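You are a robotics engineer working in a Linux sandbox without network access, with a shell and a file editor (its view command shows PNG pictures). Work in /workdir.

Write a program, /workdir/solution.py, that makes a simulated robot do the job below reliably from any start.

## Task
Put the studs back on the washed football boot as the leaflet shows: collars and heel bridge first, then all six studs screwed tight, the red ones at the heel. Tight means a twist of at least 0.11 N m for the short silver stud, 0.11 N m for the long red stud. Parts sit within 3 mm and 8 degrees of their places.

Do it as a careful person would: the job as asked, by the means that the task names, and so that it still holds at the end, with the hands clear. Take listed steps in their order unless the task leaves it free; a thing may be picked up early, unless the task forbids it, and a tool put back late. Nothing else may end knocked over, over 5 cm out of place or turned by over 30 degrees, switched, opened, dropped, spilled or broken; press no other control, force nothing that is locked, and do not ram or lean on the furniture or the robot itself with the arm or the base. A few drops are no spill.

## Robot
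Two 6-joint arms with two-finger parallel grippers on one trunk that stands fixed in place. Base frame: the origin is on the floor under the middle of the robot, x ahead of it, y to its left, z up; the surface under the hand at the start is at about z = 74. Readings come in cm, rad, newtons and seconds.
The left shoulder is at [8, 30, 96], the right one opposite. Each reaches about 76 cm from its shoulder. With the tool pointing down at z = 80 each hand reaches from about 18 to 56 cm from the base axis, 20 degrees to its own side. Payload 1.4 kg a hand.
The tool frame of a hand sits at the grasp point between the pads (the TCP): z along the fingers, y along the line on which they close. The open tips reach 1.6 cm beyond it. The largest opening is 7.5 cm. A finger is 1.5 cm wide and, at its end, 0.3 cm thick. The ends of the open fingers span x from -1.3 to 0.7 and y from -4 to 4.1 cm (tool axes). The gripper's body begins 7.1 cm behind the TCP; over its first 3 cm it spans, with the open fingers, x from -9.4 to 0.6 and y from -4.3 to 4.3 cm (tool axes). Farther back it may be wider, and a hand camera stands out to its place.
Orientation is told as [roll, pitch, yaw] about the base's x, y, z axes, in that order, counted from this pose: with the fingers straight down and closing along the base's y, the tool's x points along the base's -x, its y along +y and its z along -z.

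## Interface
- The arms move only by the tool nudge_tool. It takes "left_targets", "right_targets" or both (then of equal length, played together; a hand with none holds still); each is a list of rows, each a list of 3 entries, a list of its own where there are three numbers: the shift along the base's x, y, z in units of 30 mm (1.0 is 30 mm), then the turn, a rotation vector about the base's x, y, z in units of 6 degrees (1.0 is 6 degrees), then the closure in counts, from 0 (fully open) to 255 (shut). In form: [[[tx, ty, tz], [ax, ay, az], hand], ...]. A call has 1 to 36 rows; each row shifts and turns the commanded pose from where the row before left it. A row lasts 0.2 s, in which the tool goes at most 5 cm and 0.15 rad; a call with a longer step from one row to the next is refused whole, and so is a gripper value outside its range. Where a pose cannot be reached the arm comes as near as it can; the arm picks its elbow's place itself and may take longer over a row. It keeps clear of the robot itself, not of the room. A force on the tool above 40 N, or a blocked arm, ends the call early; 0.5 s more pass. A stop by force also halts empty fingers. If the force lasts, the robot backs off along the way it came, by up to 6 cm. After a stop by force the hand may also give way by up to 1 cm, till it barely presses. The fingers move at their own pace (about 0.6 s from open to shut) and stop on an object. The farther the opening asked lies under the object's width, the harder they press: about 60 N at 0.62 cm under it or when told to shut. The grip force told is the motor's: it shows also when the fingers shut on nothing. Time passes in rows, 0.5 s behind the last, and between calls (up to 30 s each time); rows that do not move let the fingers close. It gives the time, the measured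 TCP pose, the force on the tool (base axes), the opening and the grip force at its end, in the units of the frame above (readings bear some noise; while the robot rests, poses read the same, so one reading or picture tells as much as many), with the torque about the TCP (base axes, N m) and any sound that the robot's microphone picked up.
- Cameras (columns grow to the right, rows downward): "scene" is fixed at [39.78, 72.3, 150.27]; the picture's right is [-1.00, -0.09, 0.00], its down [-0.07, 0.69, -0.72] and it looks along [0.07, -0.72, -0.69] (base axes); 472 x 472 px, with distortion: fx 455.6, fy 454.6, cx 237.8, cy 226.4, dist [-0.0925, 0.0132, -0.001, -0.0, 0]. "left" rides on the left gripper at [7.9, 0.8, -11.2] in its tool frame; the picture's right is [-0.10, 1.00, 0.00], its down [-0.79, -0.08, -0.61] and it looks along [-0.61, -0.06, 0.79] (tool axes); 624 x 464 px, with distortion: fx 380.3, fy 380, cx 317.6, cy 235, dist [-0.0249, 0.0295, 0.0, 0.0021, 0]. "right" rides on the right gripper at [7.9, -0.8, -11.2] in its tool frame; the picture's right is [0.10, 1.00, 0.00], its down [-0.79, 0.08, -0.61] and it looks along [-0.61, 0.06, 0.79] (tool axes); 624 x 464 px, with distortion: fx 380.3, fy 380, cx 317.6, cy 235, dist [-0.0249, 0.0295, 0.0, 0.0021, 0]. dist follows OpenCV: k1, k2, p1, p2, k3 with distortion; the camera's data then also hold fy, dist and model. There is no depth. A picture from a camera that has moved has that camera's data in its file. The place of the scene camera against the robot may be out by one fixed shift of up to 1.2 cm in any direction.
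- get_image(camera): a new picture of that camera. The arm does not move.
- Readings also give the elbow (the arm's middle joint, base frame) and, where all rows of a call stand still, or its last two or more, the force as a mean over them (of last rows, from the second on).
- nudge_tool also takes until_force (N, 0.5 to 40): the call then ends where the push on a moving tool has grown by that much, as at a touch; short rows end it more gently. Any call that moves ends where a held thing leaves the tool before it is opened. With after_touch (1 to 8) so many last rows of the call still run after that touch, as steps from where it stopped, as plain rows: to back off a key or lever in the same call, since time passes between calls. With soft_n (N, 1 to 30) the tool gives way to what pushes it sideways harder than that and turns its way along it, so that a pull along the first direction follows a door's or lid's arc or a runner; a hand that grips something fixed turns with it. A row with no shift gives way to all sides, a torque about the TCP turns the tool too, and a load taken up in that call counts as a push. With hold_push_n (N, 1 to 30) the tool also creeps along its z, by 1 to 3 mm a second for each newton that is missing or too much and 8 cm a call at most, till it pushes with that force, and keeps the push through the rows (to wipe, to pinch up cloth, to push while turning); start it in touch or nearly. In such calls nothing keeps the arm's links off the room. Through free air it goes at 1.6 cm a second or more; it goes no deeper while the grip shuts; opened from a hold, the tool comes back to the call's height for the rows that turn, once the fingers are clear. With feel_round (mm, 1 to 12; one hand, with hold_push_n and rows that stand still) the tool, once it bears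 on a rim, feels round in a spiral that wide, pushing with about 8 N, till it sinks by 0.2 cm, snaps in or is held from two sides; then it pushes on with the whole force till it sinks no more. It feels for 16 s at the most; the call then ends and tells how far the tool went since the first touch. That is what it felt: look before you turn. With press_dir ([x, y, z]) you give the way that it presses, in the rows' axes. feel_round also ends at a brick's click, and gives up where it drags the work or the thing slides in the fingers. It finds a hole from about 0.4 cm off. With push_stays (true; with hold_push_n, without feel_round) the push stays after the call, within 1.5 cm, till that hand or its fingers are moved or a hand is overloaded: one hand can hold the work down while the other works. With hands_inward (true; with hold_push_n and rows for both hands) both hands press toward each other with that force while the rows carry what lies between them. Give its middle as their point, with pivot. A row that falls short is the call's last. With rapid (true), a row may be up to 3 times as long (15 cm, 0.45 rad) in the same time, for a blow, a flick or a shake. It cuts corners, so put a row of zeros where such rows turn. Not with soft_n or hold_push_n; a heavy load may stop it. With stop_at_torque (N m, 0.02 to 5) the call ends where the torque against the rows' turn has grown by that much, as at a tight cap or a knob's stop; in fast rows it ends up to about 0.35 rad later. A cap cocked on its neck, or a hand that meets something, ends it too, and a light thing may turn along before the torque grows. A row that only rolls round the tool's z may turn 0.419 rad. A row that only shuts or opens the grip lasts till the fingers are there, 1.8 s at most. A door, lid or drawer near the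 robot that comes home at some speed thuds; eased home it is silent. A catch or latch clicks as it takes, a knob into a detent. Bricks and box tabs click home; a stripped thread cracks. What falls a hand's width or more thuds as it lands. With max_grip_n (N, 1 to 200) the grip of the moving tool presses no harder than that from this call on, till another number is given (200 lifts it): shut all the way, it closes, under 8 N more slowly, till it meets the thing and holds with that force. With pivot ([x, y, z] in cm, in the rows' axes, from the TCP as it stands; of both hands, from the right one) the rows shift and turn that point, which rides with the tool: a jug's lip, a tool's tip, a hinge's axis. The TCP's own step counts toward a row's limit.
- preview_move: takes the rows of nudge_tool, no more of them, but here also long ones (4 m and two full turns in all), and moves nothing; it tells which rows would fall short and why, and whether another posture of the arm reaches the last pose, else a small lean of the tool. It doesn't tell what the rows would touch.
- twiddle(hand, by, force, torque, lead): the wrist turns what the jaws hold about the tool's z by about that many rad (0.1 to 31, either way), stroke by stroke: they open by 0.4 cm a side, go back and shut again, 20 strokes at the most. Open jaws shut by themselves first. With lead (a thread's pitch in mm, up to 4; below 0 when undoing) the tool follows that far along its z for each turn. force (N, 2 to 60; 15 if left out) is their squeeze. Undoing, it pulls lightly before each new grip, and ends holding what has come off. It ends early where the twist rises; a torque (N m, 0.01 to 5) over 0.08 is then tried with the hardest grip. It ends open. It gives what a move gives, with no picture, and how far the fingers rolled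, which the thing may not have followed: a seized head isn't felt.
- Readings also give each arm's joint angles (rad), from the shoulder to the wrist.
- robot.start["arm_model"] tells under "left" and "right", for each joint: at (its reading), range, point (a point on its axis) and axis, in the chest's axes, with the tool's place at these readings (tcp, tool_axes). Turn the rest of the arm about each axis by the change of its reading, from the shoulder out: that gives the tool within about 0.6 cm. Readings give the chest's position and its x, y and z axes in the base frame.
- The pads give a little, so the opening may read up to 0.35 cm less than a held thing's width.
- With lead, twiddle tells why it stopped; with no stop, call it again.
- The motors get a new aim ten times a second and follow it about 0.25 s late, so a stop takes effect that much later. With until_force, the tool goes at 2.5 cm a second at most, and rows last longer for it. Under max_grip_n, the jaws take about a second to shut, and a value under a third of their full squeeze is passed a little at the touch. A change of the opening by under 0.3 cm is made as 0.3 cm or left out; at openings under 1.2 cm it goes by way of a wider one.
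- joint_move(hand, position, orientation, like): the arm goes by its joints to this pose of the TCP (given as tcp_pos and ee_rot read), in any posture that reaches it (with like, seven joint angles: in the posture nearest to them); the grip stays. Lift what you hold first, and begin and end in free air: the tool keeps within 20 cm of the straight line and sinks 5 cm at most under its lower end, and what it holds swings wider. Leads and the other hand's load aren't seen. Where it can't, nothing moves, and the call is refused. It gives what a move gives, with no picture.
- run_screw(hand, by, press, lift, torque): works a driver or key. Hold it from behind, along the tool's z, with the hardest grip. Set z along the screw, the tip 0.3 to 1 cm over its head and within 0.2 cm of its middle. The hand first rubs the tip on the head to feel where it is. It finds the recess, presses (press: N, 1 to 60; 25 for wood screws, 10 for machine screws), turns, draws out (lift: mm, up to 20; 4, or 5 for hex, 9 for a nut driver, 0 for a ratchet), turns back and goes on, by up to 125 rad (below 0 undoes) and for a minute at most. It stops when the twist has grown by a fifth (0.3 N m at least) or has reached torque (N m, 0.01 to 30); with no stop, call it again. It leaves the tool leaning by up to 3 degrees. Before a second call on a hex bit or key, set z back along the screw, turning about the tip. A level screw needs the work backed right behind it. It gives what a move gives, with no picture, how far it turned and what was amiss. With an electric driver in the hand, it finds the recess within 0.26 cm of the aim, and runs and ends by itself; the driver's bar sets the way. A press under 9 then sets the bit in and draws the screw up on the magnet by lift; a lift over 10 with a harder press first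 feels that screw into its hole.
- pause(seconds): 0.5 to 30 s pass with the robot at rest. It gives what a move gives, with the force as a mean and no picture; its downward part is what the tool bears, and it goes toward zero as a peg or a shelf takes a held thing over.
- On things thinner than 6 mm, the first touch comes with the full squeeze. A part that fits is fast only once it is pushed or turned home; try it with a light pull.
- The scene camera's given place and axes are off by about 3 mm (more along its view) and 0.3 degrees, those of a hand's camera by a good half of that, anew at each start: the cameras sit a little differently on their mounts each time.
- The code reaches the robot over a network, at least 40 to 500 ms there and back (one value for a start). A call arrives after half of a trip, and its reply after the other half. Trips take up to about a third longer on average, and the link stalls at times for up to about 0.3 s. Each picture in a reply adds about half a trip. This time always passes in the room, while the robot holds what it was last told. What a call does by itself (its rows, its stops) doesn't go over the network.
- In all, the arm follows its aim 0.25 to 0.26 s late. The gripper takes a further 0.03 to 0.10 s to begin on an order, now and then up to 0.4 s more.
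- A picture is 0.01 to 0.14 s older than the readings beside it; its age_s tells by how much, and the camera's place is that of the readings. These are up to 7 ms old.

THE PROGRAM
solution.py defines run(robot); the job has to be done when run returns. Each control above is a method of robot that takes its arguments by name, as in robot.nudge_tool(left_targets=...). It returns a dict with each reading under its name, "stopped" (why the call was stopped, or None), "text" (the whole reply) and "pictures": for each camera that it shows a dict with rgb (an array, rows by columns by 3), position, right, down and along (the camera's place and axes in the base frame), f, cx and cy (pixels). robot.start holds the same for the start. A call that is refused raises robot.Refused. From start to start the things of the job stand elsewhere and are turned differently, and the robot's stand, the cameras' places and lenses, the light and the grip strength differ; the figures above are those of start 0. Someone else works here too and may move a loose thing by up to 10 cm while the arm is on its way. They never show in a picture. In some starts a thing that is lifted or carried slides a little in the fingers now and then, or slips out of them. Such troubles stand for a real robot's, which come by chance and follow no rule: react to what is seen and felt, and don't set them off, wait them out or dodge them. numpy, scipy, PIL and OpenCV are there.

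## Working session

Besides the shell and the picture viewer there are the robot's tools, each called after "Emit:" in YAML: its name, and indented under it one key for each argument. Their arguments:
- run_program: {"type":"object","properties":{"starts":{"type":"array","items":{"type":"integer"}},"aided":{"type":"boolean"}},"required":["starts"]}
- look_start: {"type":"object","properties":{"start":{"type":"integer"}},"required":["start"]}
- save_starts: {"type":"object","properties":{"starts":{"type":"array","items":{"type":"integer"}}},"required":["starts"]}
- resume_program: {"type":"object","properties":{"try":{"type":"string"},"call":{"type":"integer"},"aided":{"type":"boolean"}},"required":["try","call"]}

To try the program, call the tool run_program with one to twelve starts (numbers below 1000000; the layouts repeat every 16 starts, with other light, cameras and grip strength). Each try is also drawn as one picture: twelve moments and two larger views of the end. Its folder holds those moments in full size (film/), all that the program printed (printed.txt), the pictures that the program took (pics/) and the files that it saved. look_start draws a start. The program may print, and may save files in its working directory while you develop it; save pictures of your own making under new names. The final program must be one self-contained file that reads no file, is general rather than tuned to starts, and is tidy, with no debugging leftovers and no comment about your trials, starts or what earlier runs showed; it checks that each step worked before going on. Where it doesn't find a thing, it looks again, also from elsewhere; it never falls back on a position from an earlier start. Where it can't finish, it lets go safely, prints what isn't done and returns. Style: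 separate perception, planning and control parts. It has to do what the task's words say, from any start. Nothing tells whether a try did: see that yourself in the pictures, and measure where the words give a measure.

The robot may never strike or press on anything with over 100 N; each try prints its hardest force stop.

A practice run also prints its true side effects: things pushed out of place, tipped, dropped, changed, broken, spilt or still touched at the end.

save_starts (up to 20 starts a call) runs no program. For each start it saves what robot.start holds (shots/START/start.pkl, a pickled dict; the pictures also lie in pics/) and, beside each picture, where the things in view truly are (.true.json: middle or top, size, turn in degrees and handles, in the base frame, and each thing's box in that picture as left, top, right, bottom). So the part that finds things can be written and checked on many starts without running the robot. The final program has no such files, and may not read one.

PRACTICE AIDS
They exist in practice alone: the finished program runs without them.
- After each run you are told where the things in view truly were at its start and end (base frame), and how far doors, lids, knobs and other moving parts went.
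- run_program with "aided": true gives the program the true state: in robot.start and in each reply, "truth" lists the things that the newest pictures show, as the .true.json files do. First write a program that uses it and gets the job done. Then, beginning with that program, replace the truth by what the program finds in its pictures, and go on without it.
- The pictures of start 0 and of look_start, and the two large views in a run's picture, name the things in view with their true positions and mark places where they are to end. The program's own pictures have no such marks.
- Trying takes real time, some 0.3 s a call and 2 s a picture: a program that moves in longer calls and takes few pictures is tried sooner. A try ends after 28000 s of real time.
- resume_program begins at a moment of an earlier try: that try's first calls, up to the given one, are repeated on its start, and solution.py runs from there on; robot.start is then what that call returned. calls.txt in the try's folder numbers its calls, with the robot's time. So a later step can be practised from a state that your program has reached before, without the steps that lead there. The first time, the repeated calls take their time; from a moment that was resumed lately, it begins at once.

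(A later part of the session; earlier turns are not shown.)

View /workdir/pics/m_right.png

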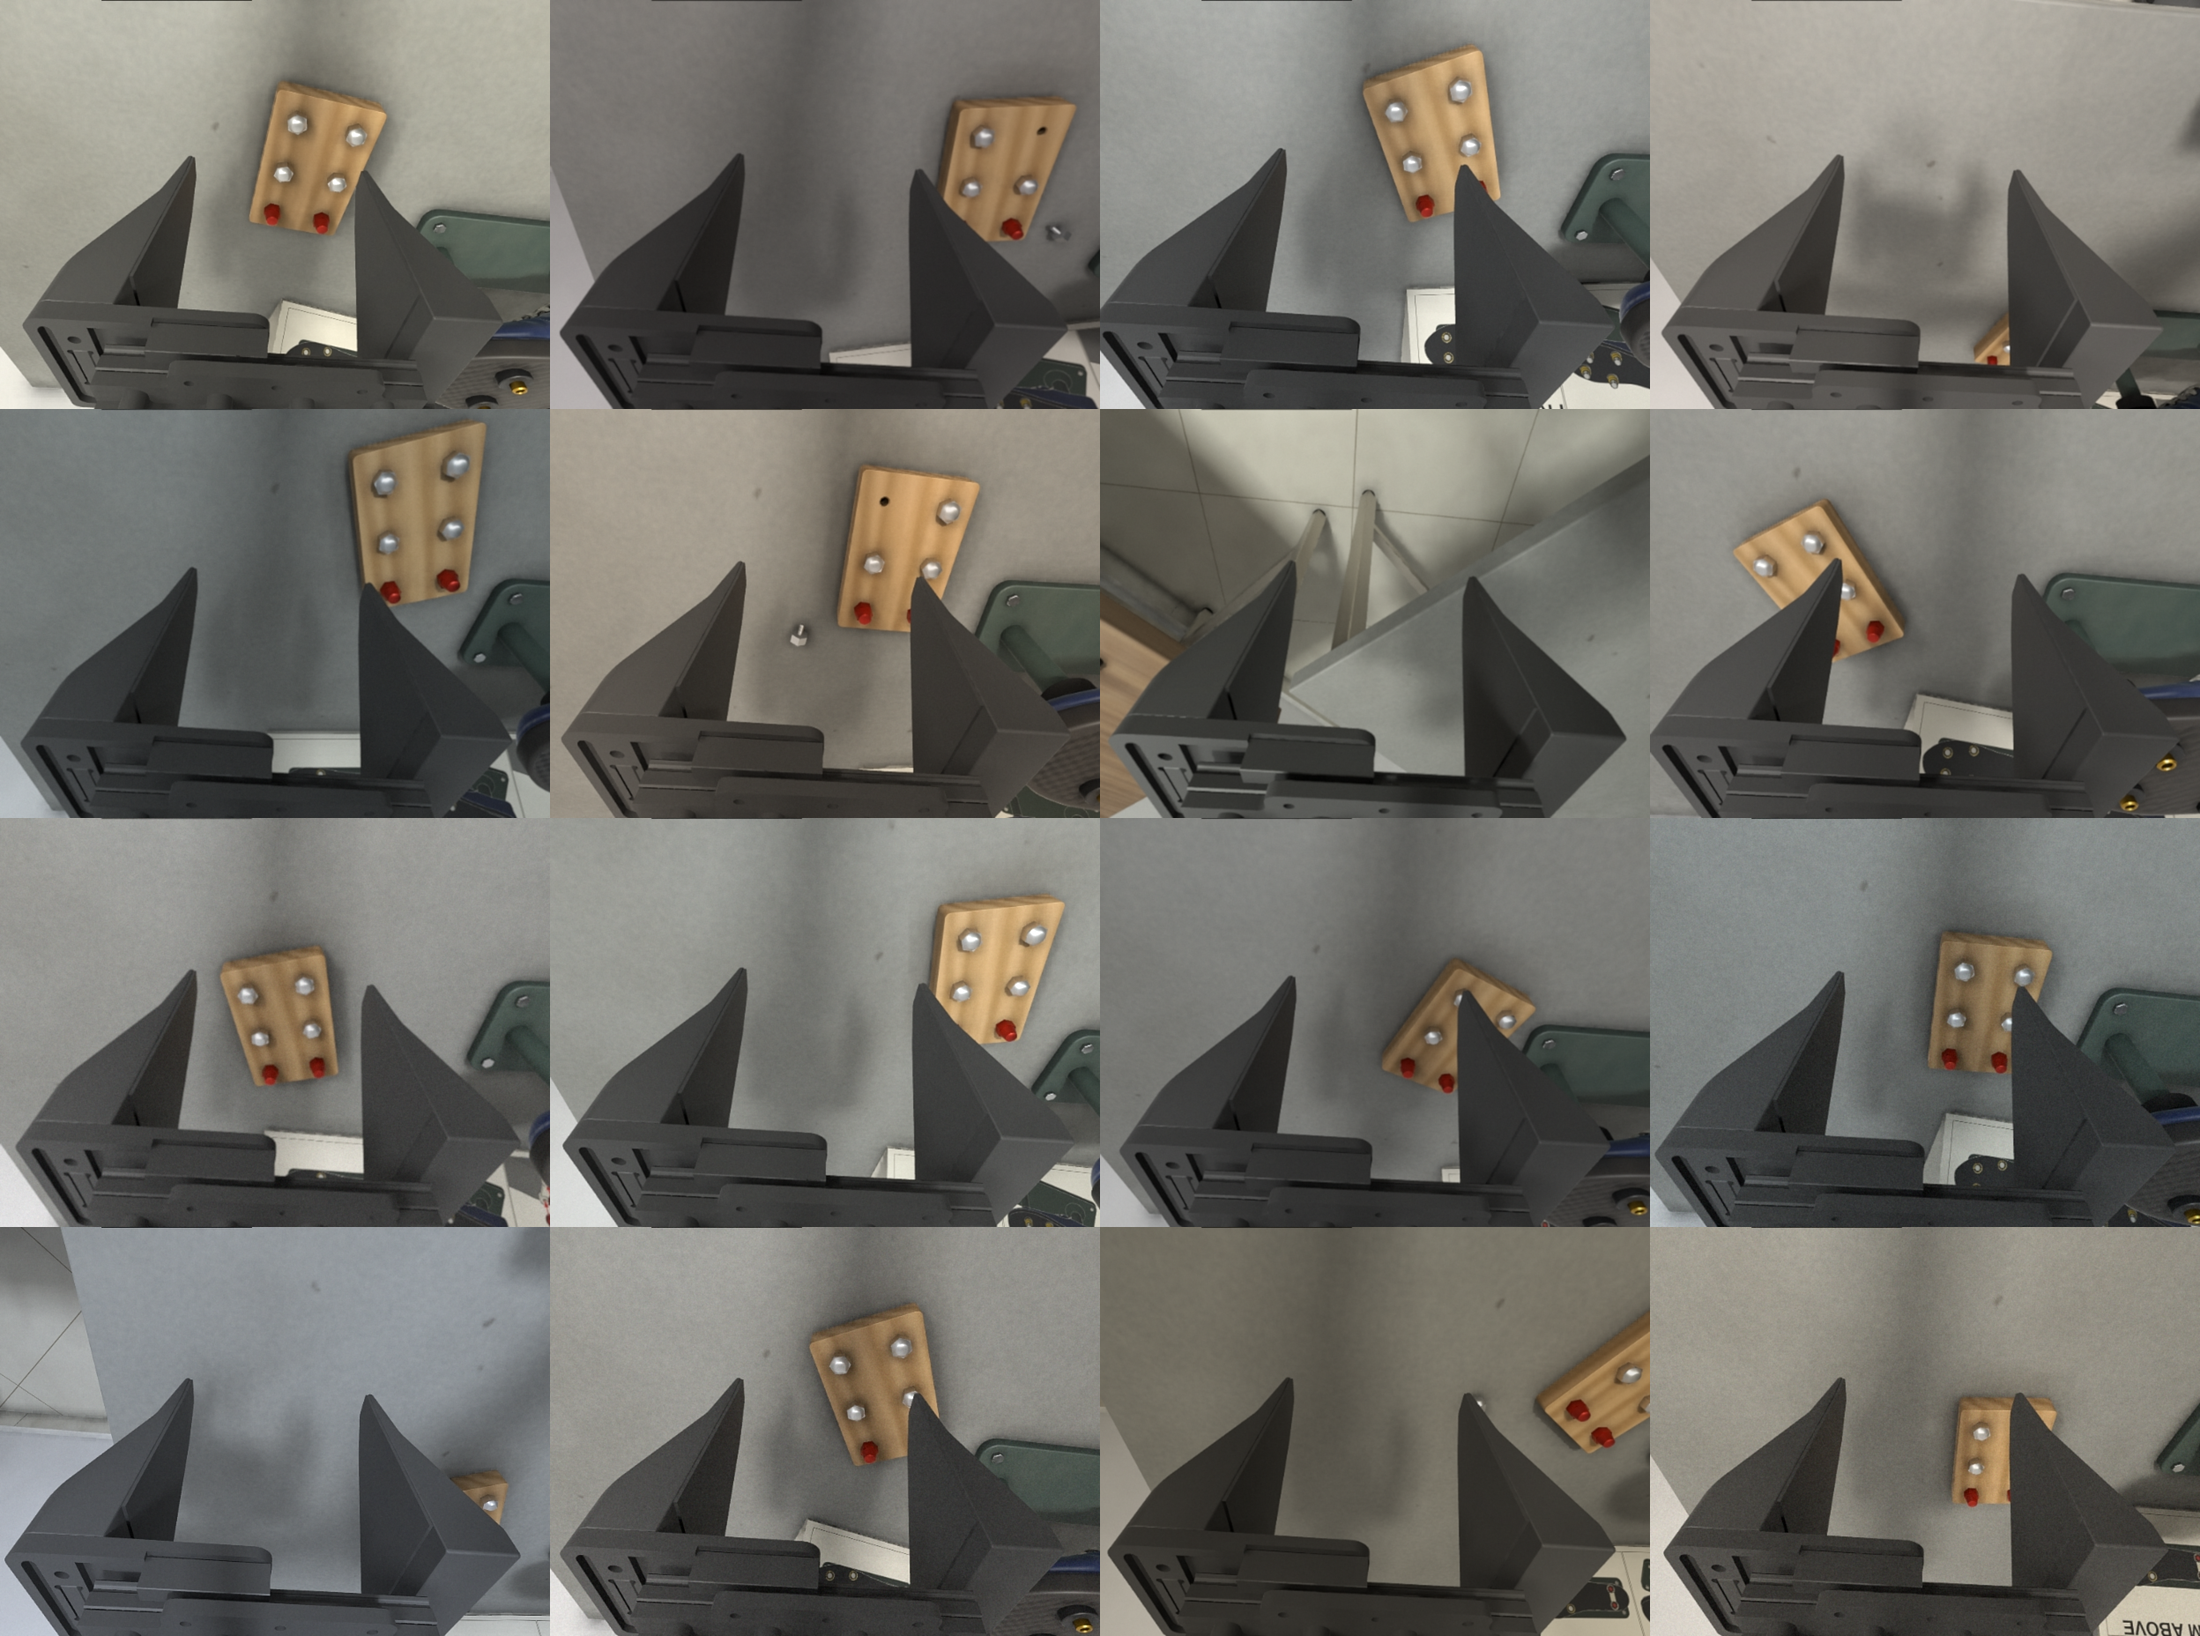

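```bash
cd /workdir; python3 -c "
import json,pickle
for i in range(16):
    t=json.load(open(f'shots/{i}/pics/000_scene.true.json'))
    s=pickle.load(open(f'shots/{i}/start.pkl','rb'))
    print('---',i,s['left_tcp_pos'],s['right_tcp_pos'],s['pictures']['scene']['position'],s['chest position'], len(t['things']))
    for th in t['things']:
        if 'silver' in th['name'] and th['tilt']==0 and abs(th['centre'][2]-76)<.1: continue
        if 'red' in th['name'] and th['tilt']==0 and abs(th['centre'][2]-76.3)<.1: continue
        print('  ',th['name'],th['centre'],th['size'],th['yaw'],th['tilt'],th['foot_top_z'],{k:v for k,v in th.items() if k not in ('name','centre','size','yaw','tilt','foot_top_z','box')} or '')
"
```

```text
--- 0 [39.68, 30.2, 88.35] [39.69, -30.15, 88.35] [ 39.78  72.3  150.27] [-0.02, 0.02, 96.02] 12
   yellow stud collar [52.4, 26.4, 74.5] [2.1, 2.1, 1.0] 75.0 0 [74.0, 75.0] 
   yellow stud collar [57.7, 38.1, 74.5] [2.1, 2.1, 1.0] 165.0 0 [74.0, 75.0] 
   yellow stud collar [44.5, 16.1, 74.5] [2.1, 2.1, 1.0] 145.0 0 [74.0, 75.0] 
   yellow stud collar [62.6, 16.6, 74.5] [2.1, 2.1, 1.0] -84.0 0 [74.0, 75.0] 
   white heel bridge [73.0, 19.2, 74.5] [2.1, 6.1, 1.0] 116.0 0 [74.0, 75.0] 
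   stud block [46.5, -26.8, 75.0] [8.4, 13.0, 2.0] -95.0 0 [74.0, 76.0] 
--- 1 [40.03, 29.94, 88.34] [39.88, -29.97, 88.27] [-34.27  45.71 131.51] [-0.01, -0.0, 96.01] 12
   yellow stud collar [34.6, 35.1, 74.5] [2.1, 2.1, 1.0] 16.0 0 [74.0, 75.0] 
   yellow stud collar [38.7, 49.1, 74.5] [2.1, 2.1, 1.0] -49.0 0 [74.0, 75.0] 
   yellow stud collar [53.6, 34.7, 74.5] [2.1, 2.1, 1.0] -128.0 0 [74.0, 75.0] 
   yellow stud collar [54.5, 27.7, 74.5] [2.1, 2.1, 1.0] -51.0 0 [74.0, 75.0] 
   white heel bridge [77.0, 37.6, 74.5] [2.1, 6.1, 1.0] -70.0 0 [74.0, 75.0] 
   short silver stud [50.0, -5.5, 74.7] [1.6, 1.4, 2.3] 152.0 90 [74.0, 75.4] 
   stud block [44.8, -15.0, 75.0] [8.4, 13.0, 2.0] -79.0 0 [74.0, 76.0] 
--- 2 [39.87, 30.17, 88.41] [39.79, -29.96, 88.32] [ 10.87  -6.58 181.84] [0.01, -0.03, 96.0] 13
   yellow stud collar [38.8, 19.6, 74.5] [2.1, 2.1, 1.0] -72.0 0 [74.0, 75.0] 
   yellow stud collar [53.8, 29.1, 74.5] [2.1, 2.1, 1.0] 114.0 0 [74.0, 75.0] 
   yellow stud collar [43.4, 12.7, 74.5] [2.1, 2.1, 1.0] 93.0 0 [74.0, 75.0] 
   yellow stud collar [43.8, 31.0, 74.5] [2.1, 2.1, 1.0] 57.0 0 [74.0, 75.0] 
   white heel bridge [75.6, 27.8, 74.5] [2.1, 6.1, 1.0] 127.0 0 [74.0, 75.0] 
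   stud block [44.6, -24.1, 75.0] [8.4, 13.0, 2.0] -68.0 0 [74.0, 76.0] 
   leaflet [72.0, -2.7, 87.3] [42.0, 19.3, 26.5] -86.0 0 [74.0, 100.5] 
--- 3 [39.46, 30.04, 88.61] [18.73, -62.75, 88.43] [ 19.92 -86.67 158.37] [-0.01, -0.0, 95.99] 12
   yellow stud collar [34.0, -16.4, 74.5] [2.1, 2.1, 1.0] -95.0 0 [74.0, 75.0] 
   yellow stud collar [45.8, -10.2, 74.5] [2.1, 2.1, 1.0] 93.0 0 [74.0, 75.0] 
   yellow stud collar [62.0, -13.3, 74.5] [2.1, 2.1, 1.0] 42.0 0 [74.0, 75.0] 
   yellow stud collar [58.6, 2.3, 74.5] [2.1, 2.1, 1.0] -158.0 0 [74.0, 75.0] 
   white heel bridge [51.0, -4.9, 74.5] [2.1, 6.1, 1.0] -99.0 0 [74.0, 75.0] 
   stud block [52.5, -47.4, 75.0] [8.4, 13.0, 2.0] -106.0 0 [74.0, 76.0] 
--- 4 [39.79, 29.89, 88.28] [39.84, -29.98, 88.32] [  7.47  -2.27 178.09] [0.01, -0.02, 96.01] 12
   yellow stud collar [47.4, 27.5, 74.5] [2.1, 2.1, 1.0] -7.0 0 [74.0, 75.0] 
   yellow stud collar [47.4, 41.1, 74.5] [2.1, 2.1, 1.0] 165.0 0 [74.0, 75.0] 
   yellow stud collar [51.7, 31.7, 74.5] [2.1, 2.1, 1.0] -17.0 0 [74.0, 75.0] 
   white heel bridge [65.3, 30.9, 74.5] [2.1, 6.1, 1.0] 5.0 0 [74.0, 75.0] 
   stud block [40.9, -19.2, 75.0] [8.4, 13.0, 2.0] -71.0 0 [74.0, 76.0] 
   leaflet [77.8, -7.2, 87.3] [42.0, 19.3, 26.5] -86.0 0 [74.0, 100.5] 
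--- 5 [39.81, 30.18, 88.35] [39.76, -30.15, 88.23] [ 25.44  13.35 180.54] [0.01, 0.01, 96.0] 12
   yellow stud collar [28.2, 4.3, 74.5] [2.1, 2.1, 1.0] 68.0 0 [74.0, 75.0] 
   yellow stud collar [33.8, 23.0, 74.5] [2.1, 2.1, 1.0] -116.0 0 [74.0, 75.0] 
   yellow stud collar [61.6, 7.5, 74.5] [2.1, 2.1, 1.0] 49.0 0 [74.0, 75.0] 
   yellow stud collar [44.3, 23.0, 74.5] [2.1, 2.1, 1.0] -73.0 0 [74.0, 75.0] 
   white heel bridge [61.6, 15.1, 74.5] [2.1, 6.1, 1.0] 30.0 0 [74.0, 75.0] 
   short silver stud [51.6, -31.6, 74.7] [1.6, 1.4, 2.3] 78.0 90 [74.0, 75.4] 
   stud block [43.3, -23.8, 75.0] [8.4, 13.0, 2.0] -92.0 0 [74.0, 76.0] 
--- 6 [30.51, 30.03, 88.71] [39.77, -30.15, 88.29] [ 38.05 -12.17 187.21] [-0.0, -0.0, 96.0] 13
   yellow stud collar [19.6, 41.0, 74.5] [2.1, 2.1, 1.0] 69.0 0 [74.0, 75.0] 
   yellow stud collar [42.5, 50.3, 74.5] [2.1, 2.1, 1.0] -122.0 0 [74.0, 75.0] 
   yellow stud collar [33.2, 63.3, 74.5] [2.1, 2.1, 1.0] -70.0 0 [74.0, 75.0] 
   white heel bridge [29.9, 46.2, 74.5] [2.1, 6.1, 1.0] -156.0 0 [74.0, 75.0] 
   stud block [60.7, 15.7, 75.0] [8.4, 13.0, 2.0] -69.0 0 [74.0, 76.0] 
   leaflet [56.7, 59.0, 87.3] [42.0, 19.3, 26.5] -42.0 0 [74.0, 100.5] 
   black drip cup [61.2, -63.6, 75.0] [7.2, 7.2, 2.0] -140.0 0 [74.0, 76.0] 
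--- 7 [39.75, 29.84, 88.36] [39.94, -30.17, 88.35] [  0.    73.73 178.71] [0.02, 0.0, 95.99] 12
   yellow stud collar [35.1, 13.7, 74.5] [2.1, 2.1, 1.0] 6.0 0 [74.0, 75.0] 
   yellow stud collar [43.5, 17.8, 74.5] [2.1, 2.1, 1.0] -135.0 0 [74.0, 75.0] 
   yellow stud collar [51.5, 9.0, 74.5] [2.1, 2.1, 1.0] -157.0 0 [74.0, 75.0] 
   yellow stud collar [37.5, 19.4, 74.5] [2.1, 2.1, 1.0] -68.0 0 [74.0, 75.0] 
   white heel bridge [62.3, 16.4, 74.5] [2.1, 6.1, 1.0] -170.0 0 [74.0, 75.0] 
   stud block [48.4, -38.3, 75.0] [8.4, 13.0, 2.0] -59.0 0 [74.0, 76.0] 
   leaflet [74.2, -10.6, 87.3] [42.0, 19.3, 26.5] -100.0 0 [74.0, 100.5] 
--- 8 [39.73, 30.15, 88.36] [39.87, -29.94, 88.31] [ 23.53  22.93 180.39] [-0.0, -0.02, 96.01] 13
   yellow stud collar [59.0, 24.9, 74.5] [2.1, 2.1, 1.0] -152.0 0 [74.0, 75.0] 
   yellow stud collar [46.2, 43.6, 74.5] [2.1, 2.1, 1.0] -119.0 0 [74.0, 75.0] 
   yellow stud collar [42.0, 13.8, 74.5] [2.1, 2.1, 1.0] -110.0 0 [74.0, 75.0] 
   yellow stud collar [50.2, 27.0, 74.5] [2.1, 2.1, 1.0] 44.0 0 [74.0, 75.0] 
   white heel bridge [73.9, 21.4, 74.5] [2.1, 6.1, 1.0] -144.0 0 [74.0, 75.0] 
   stud block [50.1, -28.5, 75.0] [8.4, 13.0, 2.0] -76.0 0 [74.0, 76.0] 
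   leaflet [78.1, -9.7, 87.3] [42.0, 19.3, 26.5] -95.0 0 [74.0, 100.5] 
--- 9 [39.83, 30.05, 88.35] [39.82, -29.97, 88.33] [ 32.96  60.67 169.53] [-0.02, 0.02, 96.01] 12
   yellow stud collar [55.9, 29.4, 74.5] [2.1, 2.1, 1.0] 89.0 0 [74.0, 75.0] 
   yellow stud collar [50.0, 43.9, 74.5] [2.1, 2.1, 1.0] 97.0 0 [74.0, 75.0] 
   yellow stud collar [62.4, 25.1, 74.5] [2.1, 2.1, 1.0] 43.0 0 [74.0, 75.0] 
   yellow stud collar [52.0, 31.0, 74.5] [2.1, 2.1, 1.0] -163.0 0 [74.0, 75.0] 
   white heel bridge [67.0, 39.3, 74.5] [2.1, 6.1, 1.0] 174.0 0 [74.0, 75.0] 
   stud block [45.0, -16.1, 75.0] [8.4, 13.0, 2.0] -79.0 0 [74.0, 76.0] 
--- 10 [39.69, 30.19, 88.32] [39.73, -30.0, 88.32] [ 20.15   4.16 176.78] [-0.0, -0.02, 96.02] 12
   yellow stud collar [44.3, 9.0, 74.5] [2.1, 2.1, 1.0] 70.0 0 [74.0, 75.0] 
   yellow stud collar [54.3, 18.0, 74.5] [2.1, 2.1, 1.0] 164.0 0 [74.0, 75.0] 
   yellow stud collar [62.2, 15.8, 74.5] [2.1, 2.1, 1.0] -111.0 0 [74.0, 75.0] 
   yellow stud collar [57.8, 25.8, 74.5] [2.1, 2.1, 1.0] -54.0 0 [74.0, 75.0] 
   white heel bridge [64.9, 26.1, 74.5] [2.1, 6.1, 1.0] 172.0 0 [74.0, 75.0] 
   stud block [51.4, -22.4, 75.0] [8.4, 13.0, 2.0] -113.0 0 [74.0, 76.0] 
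--- 11 [39.71, 29.82, 88.27] [39.82, -29.96, 88.35] [ 11.09   7.49 181.84] [0.0, 0.01, 96.0] 13
   yellow stud collar [34.4, 21.8, 74.5] [2.1, 2.1, 1.0] -31.0 0 [74.0, 75.0] 
   yellow stud collar [53.1, 35.2, 74.5] [2.1, 2.1, 1.0] -27.0 0 [74.0, 75.0] 
   yellow stud collar [42.1, 18.1, 74.5] [2.1, 2.1, 1.0] -71.0 0 [74.0, 75.0] 
   yellow stud collar [56.0, 14.2, 74.5] [2.1, 2.1, 1.0] -29.0 0 [74.0, 75.0] 
   white heel bridge [68.3, 28.4, 74.5] [2.1, 6.1, 1.0] -101.0 0 [74.0, 75.0] 
   stud block [48.3, -24.7, 75.0] [8.4, 13.0, 2.0] -89.0 0 [74.0, 76.0] 
   leaflet [75.0, -5.9, 87.3] [42.0, 19.3, 26.5] -96.0 0 [74.0, 100.5] 
--- 12 [39.8, 30.19, 88.39] [26.66, -58.95, 88.19] [-19.33  34.44 147.16] [0.01, -0.01, 96.01] 12
   yellow stud collar [36.8, 15.6, 74.5] [2.1, 2.1, 1.0] -67.0 0 [74.0, 75.0] 
   yellow stud collar [53.1, 26.3, 74.5] [2.1, 2.1, 1.0] 59.0 0 [74.0, 75.0] 
   yellow stud collar [39.7, 5.4, 74.5] [2.1, 2.1, 1.0] 8.0 0 [74.0, 75.0] 
   yellow stud collar [57.5, 24.2, 74.5] [2.1, 2.1, 1.0] -6.0 0 [74.0, 75.0] 
   white heel bridge [56.0, 16.7, 74.5] [2.1, 6.1, 1.0] -1.0 0 [74.0, 75.0] 
   stud block [48.2, -35.3, 75.0] [8.4, 13.0, 2.0] -69.0 0 [74.0, 76.0] 
--- 13 [39.71, 30.02, 88.38] [39.79, -29.93, 88.31] [ 46.74  60.14 161.96] [0.03, 0.01, 95.99] 13
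   yellow stud collar [45.4, 22.4, 74.5] [2.1, 2.1, 1.0] -78.0 0 [74.0, 75.0] 
   yellow stud collar [51.4, 23.0, 74.5] [2.1, 2.1, 1.0] -81.0 0 [74.0, 75.0] 
   yellow stud collar [59.1, 17.1, 74.5] [2.1, 2.1, 1.0] 92.0 0 [74.0, 75.0] 
   yellow stud collar [43.6, 28.3, 74.5] [2.1, 2.1, 1.0] -114.0 0 [74.0, 75.0] 
   white heel bridge [59.0, 33.9, 74.5] [2.1, 6.1, 1.0] 153.0 0 [74.0, 75.0] 
   stud block [46.2, -25.2, 75.0] [8.4, 13.0, 2.0] -66.0 0 [74.0, 76.0] 
   leaflet [79.8, -12.8, 87.3] [42.0, 19.3, 26.5] -107.0 0 [74.0, 100.5] 
--- 14 [39.87, 30.08, 88.37] [39.77, -30.04, 88.34] [ 22.34  -2.19 182.9 ] [-0.0, 0.01, 96.01] 12
   yellow stud collar [41.6, 39.6, 74.5] [2.1, 2.1, 1.0] 118.0 0 [74.0, 75.0] 
   yellow stud collar [61.6, 27.4, 74.5] [2.1, 2.1, 1.0] -64.0 0 [74.0, 75.0] 
   yellow stud collar [43.0, 49.6, 74.5] [2.1, 2.1, 1.0] -170.0 0 [74.0, 75.0] 
   white heel bridge [67.7, 37.2, 74.5] [2.1, 6.1, 1.0] -142.0 0 [74.0, 75.0] 
   short silver stud [48.3, -20.0, 74.7] [1.6, 1.4, 2.3] -84.0 90 [74.0, 75.4] 
   stud block [44.9, -7.2, 75.0] [8.4, 13.0, 2.0] -128.0 0 [74.0, 76.0] 
   leaflet [80.5, 10.3, 87.3] [42.0, 19.3, 26.5] -93.0 0 [74.0, 100.5] 
--- 15 [39.58, 30.08, 88.6] [39.41, -30.2, 88.33] [ 15.34   0.78 186.37] [0.0, -0.0, 96.0] 13
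   yellow stud collar [33.5, 26.0, 74.5] [2.1, 2.1, 1.0] 90.0 0 [74.0, 75.0] 
   yellow stud collar [42.1, 32.7, 74.5] [2.1, 2.1, 1.0] -157.0 0 [74.0, 75.0] 
   yellow stud collar [54.2, 26.4, 74.5] [2.1, 2.1, 1.0] 79.0 0 [74.0, 75.0] 
   yellow stud collar [48.2, 29.9, 74.5] [2.1, 2.1, 1.0] -100.0 0 [74.0, 75.0] 
   white heel bridge [57.3, 38.0, 74.5] [2.1, 6.1, 1.0] 168.0 0 [74.0, 75.0] 
   stud block [54.1, -21.9, 75.0] [8.4, 13.0, 2.0] -85.0 0 [74.0, 76.0] 
   leaflet [71.6, 11.6, 87.3] [42.0, 19.3, 26.5] -91.0 0 [74.0, 100.5] 
```

View /workdir/runs/002_start1/pics/000_scene.png

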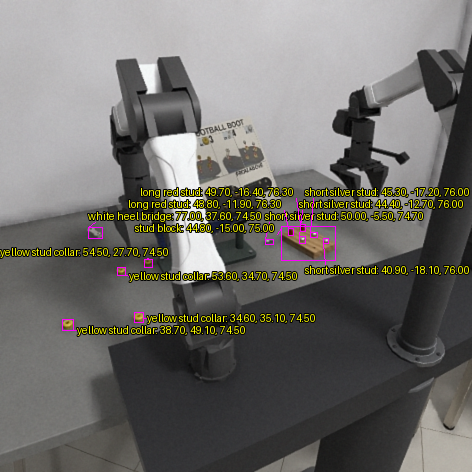

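```bash
mkdir -p /workdir/dev && cd /workdir && cat > dev/base0.py <<'EOF'
import numpy as np, pickle, time, os
from scipy.spatial.transform import Rotation as Rot
R0=np.diag([-1.,1.,-1.])
def rot_of(rpy): return Rot.from_euler('xyz',rpy).as_matrix()@R0
class Arm:
    def __init__(s,robot,side):
        s.robot=robot; s.side=side; s.r=robot.start
        s.p=np.array(s.r[side+'_tcp_pos']); s.R=rot_of(s.r[side+'_ee_rot']); s.g=0
    def meas(s):
        return np.array(s.r[s.side+'_tcp_pos']), rot_of(s.r[s.side+'_ee_rot'])
    def go(s,p,R=None,g=None,step=3.0,still=0,**kw):
        p=np.array(p,float)
        if R is None: R=s.R
        if g is not None: s.g=g
        d=p-s.p; w=Rot.from_matrix(R@s.R.T).as_rotvec()
        n=max(1,int(np.ceil(max(np.linalg.norm(d)/step,np.linalg.norm(w)/0.12))))
        rows=[[list(d/n/3),list(np.degrees(w)/n/6),s.g]]*n+[[[0,0,0],[0,0,0],s.g]]*still
        t=time.time()
        s.r=s.robot.nudge_tool(**{s.side+'_targets':rows},**kw)
        s.p=p;s.R=R
        mp,mR=s.meas()
        print(s.side,'go',p.round(2),'err',(mp-p).round(2),np.degrees(Rot.from_matrix(mR@R.T).as_rotvec()).round(2),'F',s.r[s.side+'_force'],'w',s.r[s.side+'_gripper_width'],'stop',s.r['stopped'],'t',s.r['time_s'],'pics',list(s.r.get('pictures',{})),round(time.time()-t,2))
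        return s.r
EOF
cat dev/base0.py > solution.py; cat >> solution.py <<'EOF'
def run(robot):
    print(os.getcwd(), os.listdir('.'), os.path.exists('/workdir/dev'))
    L=Arm(robot,'left'); R=Arm(robot,'right')
    print(robot.start.get('truth'))
    L.go([38,30,102],rot_of([0,0,0])); print(L.r['text'])
    R.go([38,-30,102],rot_of([0,0,0]))
    r=robot.get_image(camera='scene'); print(r['text']); print(r.keys())
    L.go([42,8,100],rot_of([0,0,-0.5]))
    robot.get_image(camera='left')
    L.go([48,6,100],rot_of([0,-0.2,-0.5]))
    robot.get_image(camera='left')
    L.go([52,0,100],rot_of([0,-0.5,-0.3]))
    robot.get_image(camera='left')
    L.go([52,4,96],rot_of([0,-0.8,-0.1]))
    robot.get_image(camera='left')
    L.go([38,30,102],rot_of([0,0,0]))
    R.go([42,-12,100],rot_of([0,0,0.5]))
    robot.get_image(camera='right')
    R.go([48,-10,96],rot_of([0,0,0.5]))
    robot.get_image(camera='right')
    R.go([52,-10,100],rot_of([0,-0.8,0.1]))
    robot.get_image(camera='right')
    R.go([38,-30,102],rot_of([0,0,0]))
    for i in range(6): R.go(R.p+[0.1,0,0])
    for i in range(6): R.go(R.p+[0,0.1,0])
    for i in range(6): R.go(R.p+[0,0,0.1])
    for i in range(6): R.go(R.p-[0.1,0,0])
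    R.go(R.p,g=255,still=4)
    robot.get_image(camera='right')
    R.go(R.p,g=200,still=4)
    robot.get_image(camera='right')
    R.go(R.p,g=150,still=4)
    robot.get_image(camera='right')
    print(robot.preview_move(right_targets=[[[8,0,0],[0,0,0],0]])['text'])
EOF
```

```text
(no output)
```

Emit:
run_program:
  starts: [2]
  aided: true

```text
start 2: the program ran to its end; ended at 59 s after 50 calls; force stops 0; side effects: none; picture: runs/003_start2/film.png
truly, at the start (base frame, cm): yellow stud collar middle [38.8, 19.6, 74.5], turned -72.0 degrees; yellow stud collar middle [53.8, 29.1, 74.5], turned 114.0 degrees; yellow stud collar middle [43.4, 12.7, 74.5], turned 93.0 degrees; yellow stud collar middle [43.8, 31.0, 74.5], turned 57.0 degrees; white heel bridge middle [75.6, 27.8, 74.5], turned 127.0 degrees; short silver stud middle [39.5, -23.7, 76.0], turned -68.0 degrees; short silver stud middle [41.3, -27.9, 76.0], turned -51.0 degrees; short silver stud middle [43.7, -22.0, 76.0], turned -34.0 degrees; short silver stud middle [45.4, -26.2, 76.0], turned -17.0 degrees; long red stud middle [47.9, -20.3, 76.3], turned 0.0 degrees; long red stud middle [49.6, -24.6, 76.3], turned 17.0 degrees; stud block middle [44.6, -24.1, 75.0], turned -68.0 degrees; leaflet middle [72.0, -2.7, 87.3], turned -86.0 degrees
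truly, at the end (base frame, cm): yellow stud collar middle [38.8, 19.6, 74.5], turned -72.0 degrees; yellow stud collar middle [53.8, 29.1, 74.5], turned 114.0 degrees; yellow stud collar middle [43.4, 12.7, 74.5], turned 93.0 degrees; yellow stud collar middle [43.8, 31.0, 74.5], turned 57.0 degrees; white heel bridge middle [75.6, 27.8, 74.5], turned 127.0 degrees; short silver stud middle [39.5, -23.7, 76.0], turned -68.0 degrees; short silver stud middle [41.3, -27.9, 76.0], turned -51.0 degrees; short silver stud middle [43.7, -22.0, 76.0], turned -34.0 degrees; short silver stud middle [45.4, -26.2, 76.0], turned -17.0 degrees; long red stud middle [47.9, -20.3, 76.3], turned 0.0 degrees; long red stud middle [49.6, -24.6, 76.3], turned 17.0 degrees; stud block middle [44.6, -24.1, 75.0], turned -68.0 degrees
.0] w 7.51 stop None t 35.7 pics [] 0.25
right go [ 38.6 -29.5 102. ] err [ -2.3  -12.39   1.06] [  0.85  -3.56 -21.26] F [0.9, -1.4, 0.6] w 7.51 stop None t 36.8 pics [] 0.24
right go [ 38.6 -29.4 102. ] err [ -2.28 -12.43   1.05] [  0.85  -3.56 -21.26] F [0.7, -1.6, 0.9] w 7.51 stop None t 37.9 pics [] 0.25
right go [ 38.6 -29.4 102.1] err [ -2.28 -12.43   0.95] [  0.85  -3.56 -21.26] F [0.6, -0.2, 0.2] w 7.51 stop None t 39.0 pics [] 0.36
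right go [ 38.6 -29.4 102.2] err [ -2.28 -12.43   0.85] [  0.85  -3.56 -21.26] F [1.5, 0.5, 0.5] w 7.51 stop None t 40.1 pics [] 0.24
right go [ 38.6 -29.4 102.3] err [ -2.3  -12.4    0.78] [  0.68  -3.53 -21.33] F [2.7, -1.3, 1.4] w 7.51 stop None t 41.1 pics [] 0.24
right go [ 38.6 -29.4 102.4] err [ -2.31 -12.41   0.67] [  0.68  -3.53 -21.33] F [0.6, -1.0, 0.9] w 7.51 stop None t 42.2 pics [] 0.26
right go [ 38.6 -29.4 102.5] err [ -2.31 -12.4    0.57] [  0.68  -3.53 -21.33] F [1.1, -0.5, 0.5] w 7.51 stop None t 43.3 pics [] 0.25
right go [ 38.6 -29.4 102.6] err [ -2.32 -12.35   0.55] [  0.67  -3.59 -21.33] F [1.4, -0.9, 0.4] w 7.51 stop None t 44.4 pics [] 0.38
right go [ 38.5 -29.4 102.6] err [ -2.28 -12.33   0.62] [  0.67  -3.59 -21.33] F [6.7, -3.4, 3.8] w 7.51 stop None t 45.5 pics [] 0.25
right go [ 38.4 -29.4 102.6] err [ -2.25 -12.3    0.62] [  0.67  -3.59 -21.33] F [4.7, -2.7, 3.3] w 7.51 stop None t 46.5 pics [] 0.25
right go [ 38.3 -29.4 102.6] err [ -2.32 -12.34   0.63] [  0.68  -3.53 -21.5 ] F [5.4, -1.3, 2.3] w 7.51 stop None t 47.6 pics [] 0.25
right go [ 38.2 -29.4 102.6] err [ -2.34 -12.29   0.6 ] [  0.68  -3.53 -21.5 ] F [1.5, -0.6, 0.2] w 7.51 stop None t 48.7 pics [] 0.3
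right go [ 38.1 -29.4 102.6] err [ -2.31 -12.37   0.73] [  0.6   -3.93 -21.55] F [6.1, -2.1, 3.6] w 7.51 stop None t 49.8 pics [] 0.58
right go [ 38.  -29.4 102.6] err [ -2.28 -12.3    0.67] [  0.64  -3.7  -21.55] F [2.7, -0.7, 1.3] w 7.51 stop None t 50.8 pics [] 0.33
right go [ 38.  -29.4 102.6] err [ -2.41 -12.33   0.7 ] [  0.53  -3.68 -21.67] F [-0.6, 0.7, -0.8] w 0.0 stop None t 53.2 pics [] 0.53
right go [ 38.  -29.4 102.6] err [ -2.38 -12.37   0.8 ] [  0.53  -3.68 -21.67] F [-0.4, 0.8, -0.7] w 1.59 stop None t 55.8 pics [] 0.49
right go [ 38.  -29.4 102.6] err [ -2.38 -12.37   0.8 ] [  0.53  -3.68 -21.67] F [0.7, -0.5, 0.1] w 3.1 stop None t 58.4 pics [] 0.78
right hand would fall short: row 1 (row 1: joint 4 at its end (1 is at the shoulder); short by 22.9 cm and 0.0 rad; no clear posture reaches the last pose from here)
```

```bash
cd /workdir/runs/003_start2; ls . pics; head -c 6000 printed.txt; head -20 calls.txt | cut -c1-300
```

```text
.:
calls.txt
film
film.png
pics
printed.txt
solution.py

pics:
000_left.json
000_left.png
000_right.json
000_right.png
000_scene.json
000_scene.png
003_scene.json
003_scene.png
005_left.json
005_left.png
007_left.json
007_left.png
010_left.json
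010_left.png
012_left.json
012_left.png
016_right.json
016_right.png
018_right.json
018_right.png
021_right.json
021_right.png
053_right.json
053_right.png
056_right.json
056_right.png
058_right.json
058_right.png
/workdir/runs/003_start2 ['.link', 'solution.py', 'printed.txt', 'pics'] True
[{'name': 'yellow stud collar', 'centre': [38.8, 19.6, 74.5], 'size': [2.1, 2.1, 1.0], 'yaw': -72.0, 'tilt': 0, 'foot_top_z': [74.0, 75.0]}, {'name': 'yellow stud collar', 'centre': [53.8, 29.1, 74.5], 'size': [2.1, 2.1, 1.0], 'yaw': 114.0, 'tilt': 0, 'foot_top_z': [74.0, 75.0]}, {'name': 'yellow stud collar', 'centre': [43.4, 12.7, 74.5], 'size': [2.1, 2.1, 1.0], 'yaw': 93.0, 'tilt': 0, 'foot_top_z': [74.0, 75.0]}, {'name': 'yellow stud collar', 'centre': [43.8, 31.0, 74.5], 'size': [2.1, 2.1, 1.0], 'yaw': 57.0, 'tilt': 0, 'foot_top_z': [74.0, 75.0]}, {'name': 'white heel bridge', 'centre': [75.6, 27.8, 74.5], 'size': [2.1, 6.1, 1.0], 'yaw': 127.0, 'tilt': 0, 'foot_top_z': [74.0, 75.0]}, {'name': 'short silver stud', 'centre': [39.5, -23.7, 76.0], 'size': [1.6, 1.4, 2.3], 'yaw': -68.0, 'tilt': 0, 'foot_top_z': [74.9, 77.2]}, {'name': 'short silver stud', 'centre': [41.3, -27.9, 76.0], 'size': [1.6, 1.4, 2.3], 'yaw': -51.0, 'tilt': 0, 'foot_top_z': [74.9, 77.2]}, {'name': 'short silver stud', 'centre': [43.7, -22.0, 76.0], 'size': [1.6, 1.4, 2.3], 'yaw': -34.0, 'tilt': 0, 'foot_top_z': [74.9, 77.2]}, {'name': 'short silver stud', 'centre': [45.4, -26.2, 76.0], 'size': [1.6, 1.4, 2.3], 'yaw': -17.0, 'tilt': 0, 'foot_top_z': [74.9, 77.2]}, {'name': 'long red stud', 'centre': [47.9, -20.3, 76.3], 'size': [1.6, 1.4, 2.8], 'yaw': 0.0, 'tilt': 0, 'foot_top_z': [74.9, 77.7]}, {'name': 'long red stud', 'centre': [49.6, -24.6, 76.3], 'size': [1.6, 1.4, 2.8], 'yaw': 17.0, 'tilt': 0, 'foot_top_z':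 [74.9, 77.7]}, {'name': 'stud block', 'centre': [44.6, -24.1, 75.0], 'size': [8.4, 13.0, 2.0], 'yaw': -68.0, 'tilt': 0, 'foot_top_z': [74.0, 76.0]}, {'name': 'leaflet', 'centre': [72.0, -2.7, 87.3], 'size': [42.0, 19.3, 26.5], 'yaw': -86.0, 'tilt': 0, 'foot_top_z': [74.0, 100.5]}]
left go [ 38.  30. 102.] err [ 0.07  0.07 -0.45] [ 0.17 -0.11  0.11] F [-4.8, 0.2, -4.5] w 7.51 stop None t 1.7 pics [] 0.51
time_s: 1.7
left_tcp_pos: [38.07, 30.07, 101.55]
left_ee_rot: [0.003, -0.002, 0.002]
left_force: [-4.8, 0.2, -4.5]
left_torque: [-0.01, -0.13, 0.04]
left_gripper_width: 7.51
left_grip_force: 0.0
left_joint angles: [0.0, 0.375, 0.0, 1.234, 1.529, 1.574, 0.002]
left_elbow: [17.7, 30.01, 120.6]
right_tcp_pos: [39.79, -29.95, 88.32]
right_ee_rot: [-0.002, 0.004, 0.005]
right_force: [-0.6, 0.4, -0.2]
right_torque: [0.0, -0.01, 0.0]
right_gripper_width: 7.51
right_grip_force: 0.0
right_joint angles: [0.003, 0.475, 0.0, 1.623, 1.045, 1.573, -0.003]
right_elbow: [20.1, -30.0, 119.49]
left joints allow a turn about the tool's z of: [0.0, 0.0]
chest position: [0.01, -0.03, 96.0]
chest axes: [[1.0, 0.0, 0.0], [0.0, 1.0, 0.0], [0.0, 0.0, 1.0]]
right go [ 38. -30. 102.] err [-0.02  0.15 -0.44] [-0.11  0.11  0.23] F [5.7, -0.7, 0.9] w 7.51 stop None t 3.6 pics [] 0.41
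taken
dict_keys(['stopped', 'text', 'taken', 'truth', 'pictures'])
left go [ 42.   8. 100.] err [-3.38 18.4   1.53] [-0.15 -0.92 23.95] F [-2.5, 0.7, -1.7] w 7.51 stop None t 5.4 pics [] 0.32
left go [ 48.   6. 100.] err [-3.51 18.47  1.59] [-3.96  1.78 23.27] F [-5.6, 0.1, -2.7] w 7.51 stop None t 7.3 pics [] 0.35
left go [ 52.   0. 100.] err [-3.37 18.41  1.27] [-10.95   3.26  20.87] F [2.9, 0.0, 1.6] w 7.51 stop None t 9.5 pics [] 0.72
left go [52.  4. 96.] err [-3.37 18.26  1.41] [-16.78   1.48  16.47] F [5.8, -2.1, 2.1] w 7.51 stop None t 11.6 pics [] 0.6
left go [ 38.  30. 102.] err [-2.23 15.98  0.9 ] [-0.75 -4.87 23.41] F [-2.2, -2.1, -0.9] w 7.51 stop None t 15.2 pics [] 0.82
right go [ 42. -12. 100.] err [ -3.18 -13.73   1.34] [  0.16  -0.49 -21.83] F [4.9, 1.1, 2.6] w 7.51 stop None t 16.7 pics [] 0.6
right go [ 48. -10.  96.] err [ -3.25 -13.8    1.4 ] [  0.16  -0.49 -21.77] F [-9.6, -2.1, -3.6] w 7.51 stop None t 18.7 pics [] 0.45
right go [ 52. -10. 100.] err [ -3.16 -13.6    1.26] [ 15.48   1.37 -14.93] F [7.0, 0.6, 2.3] w 7.51 stop None t 21.7 pics [] 0.89
right go [ 38. -30. 102.] err [ -2.36 -12.31   1.19] [  0.84  -3.62 -21.43] F [-5.0, 1.5, -4.2] w 7.51 stop None t 24.9 pics [] 0.68
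right go [ 38.1 -30.  102. ] err [ -2.37 -12.32   1.13] [  0.84  -3.62 -21.43] F [-1.8, 0.6, -1.0] w 7.51 stop None t 26.0 pics [] 0.21
right go [ 38.2 -30.  102. ] err [ -2.44 -12.36   1.09] [  0.85  -3.56 -21.49] F [-1.5, 0.1, -1.3] w 7.51 stop None t 27.0 pics [] 0.22
right go [ 38.3 -30.  102. ] err [ -2.36 -12.37   1.12] [  0.84  -3.62 -21.32] F [-1.4, 0.2, -1.0] w 7.51 stop None t 28.1 pics [] 0.38
right go [ 38.4 -30.  102. ] err [ -2.42 -12.35   1.07] [  0.84  -3.62 -21.32] F [-1.2, 1.5, -1.0] w 7.51 stop None t 29.2 pics [] 0.22
right go [ 38.5 -30.  102. ] err [ -2.41 -12.35   1.04] [  0.85  -3.56 -21.26] F [-0.1, -1.0, -1.6] w 7.51 stop None t 30.3 pics [] 0.26
right go [ 38.6 -30.  102. ] err [ -2.49 -12.36   1.04] [  0.85  -3.56 -21.26] F [-1.6, 0.0, -0.9] w 7.51 stop None t 31.3 pics [] 0.26
right go [ 38.6 -29.9 102. ] err [ -2.49 -12.46   1.04] [  0.85  -3.56 -21.26] F [-2.3, 0.2, -2.0] w 7.51 stop None t 32.4 pics [] 0.3
right go [ 38.6 -29.8 102. ] err [ -2.42 -12.39   1.04] [  0.85  -3.56 -21.26] F [-1.0, 0.8, -0.7] w 7.51 stop None t 33.5 pics [] 0.43
right go [ 38.6 -29.7 102. ] err [ -2.36 -12.41   1.05] [  0.85  -3.56 -21.26] F [-1.5, 0.3, -1.5] w 7.51 stop None t 34.6 pics [] 0.27
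right go [ 38.6 -29.6 102. ] err [ -2.34 -12.41   1.03] [  0.85  -3.56 -21.26] F [0.8, 0.2, 1.0] w 7.51 stop None t 35.7 pics [] 0.25
right go [ 38.6 -29.5 102. ] err [ -2.3  -12.39   1.06] [  0.85  -3.56 -21.26] F [0.9, -1.4, 0.6] w 7.51 stop None t 36.8 pics [] 0.24
right go [ 38.6 -29.4 102. ] err [ -2.28 -12.43   1.05] [  0.85  -3.56 -21.26] F [0.7, -1.6, 0.9] w 7.51 stop None t 37.9 pics [] 0.25
right go [ 38.6 -29.4 102.1] err [ -2.28 -12.43   0.95] [  0.85  -3.56 -21.26] F [0.6, -0.2, 0.2] w 7.51 stop None t 39.0 pics [] 0.36
right go [ 38.6 -29.4 102.2] err [ -2.28 -12.43   0.85] [  0.85  -3.56 -21.26] F [1.5, 0.5, 0.5] w 7.51 stop None t 40.1 pics [] 0.24
right go [ 38.6 -1 1.7 s nudge_tool
2 3.6 s nudge_tool
3 4.0 s get_image
4 5.4 s nudge_tool
5 5.7 s get_image
6 7.3 s nudge_tool
7 7.7 s get_image
8 9.5 s nudge_tool
9 9.8 s get_image
10 11.6 s nudge_tool
11 12.0 s get_image
12 15.2 s nudge_tool
13 16.7 s nudge_tool
14 17.1 s get_image
15 18.7 s nudge_tool
16 19.0 s get_image
17 21.7 s nudge_tool
18 22.1 s get_image
19 24.9 s nudge_tool
20 26.0 s nudge_tool
```

View /workdir/runs/003_start2/film.png

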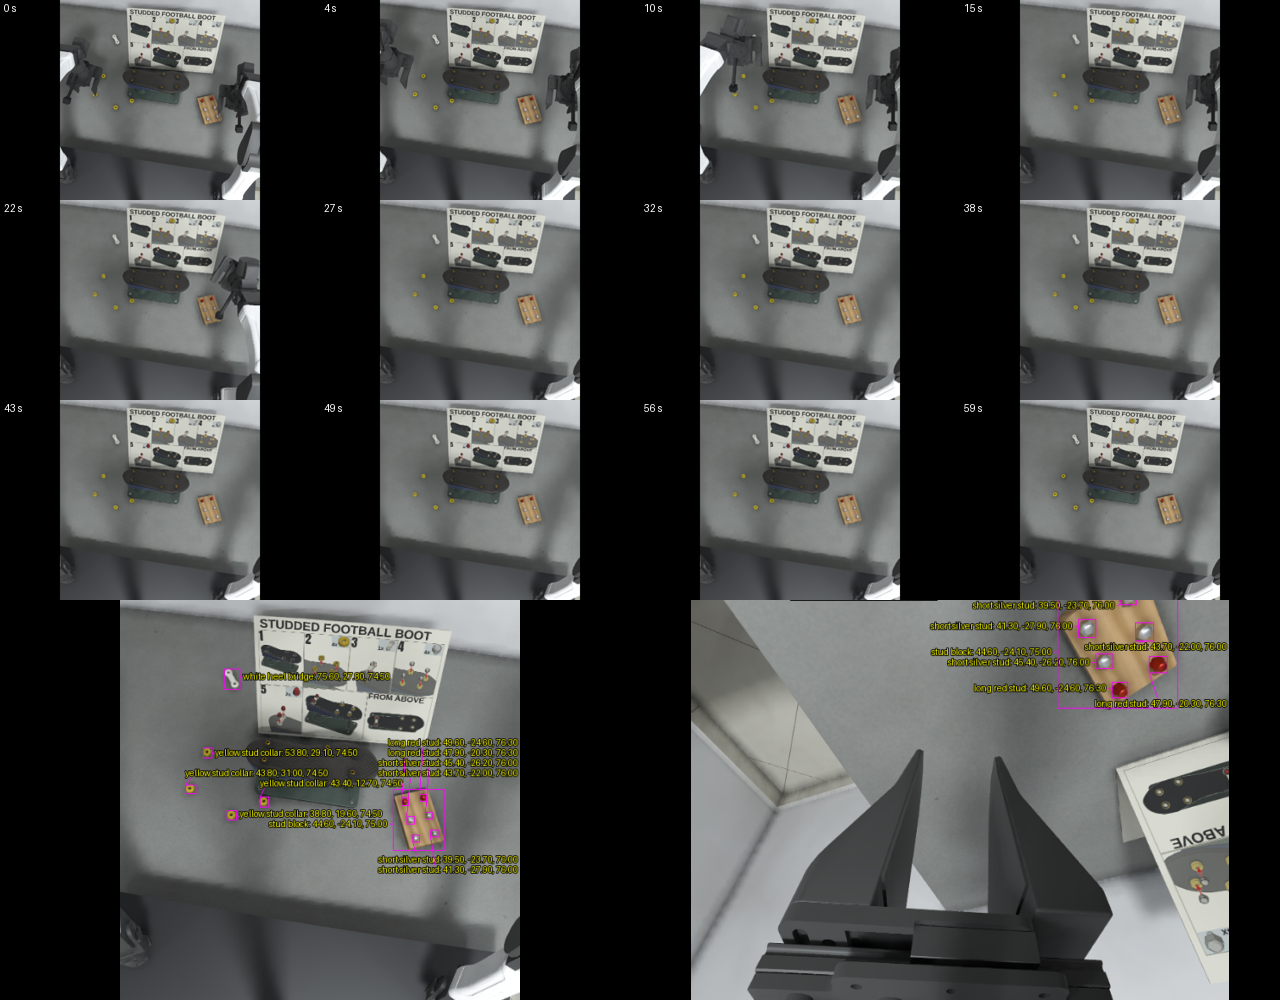

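```bash
cd /workdir; cat > dev/mont.py <<'EOF'
import sys
from PIL import Image, ImageDraw
def mont(files,out,cols=3,scale=1.0,crop=None):
    ims=[]
    for f in files:
        im=Image.open(f).convert('RGB')
        if crop: im=im.crop(crop)
        if scale!=1: im=im.resize((int(im.width*scale),int(im.height*scale)),Image.LANCZOS)
        ImageDraw.Draw(im).text((3,3),f.split('/')[-1][:-4],fill=(255,0,255))
        ims.append(im)
    w=max(i.width for i in ims);h=max(i.height for i in ims)
    rows=(len(ims)+cols-1)//cols
    M=Image.new('RGB',(w*cols,h*rows))
    for i,im in enumerate(ims): M.paste(im,((i%cols)*w,(i//cols)*h))
    M.save(out)
if __name__=='__main__':
    import argparse
    ap=argparse.ArgumentParser(); ap.add_argument('files',nargs='+'); ap.add_argument('-o',default='/workdir/pics/m.png'); ap.add_argument('-c',type=int,default=3); ap.add_argument('-s',type=float,default=1); ap.add_argument('--crop',default=None)
    a=ap.parse_args()
    mont(a.files,a.o,a.c,a.s,tuple(map(int,a.crop.split(','))) if a.crop else None)
EOF
P=runs/003_start2/pics; python3 dev/mont.py $P/010_left.png $P/012_left.png $P/018_right.png $P/021_right.png $P/053_right.png $P/056_right.png
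```

```text
(no output)
```

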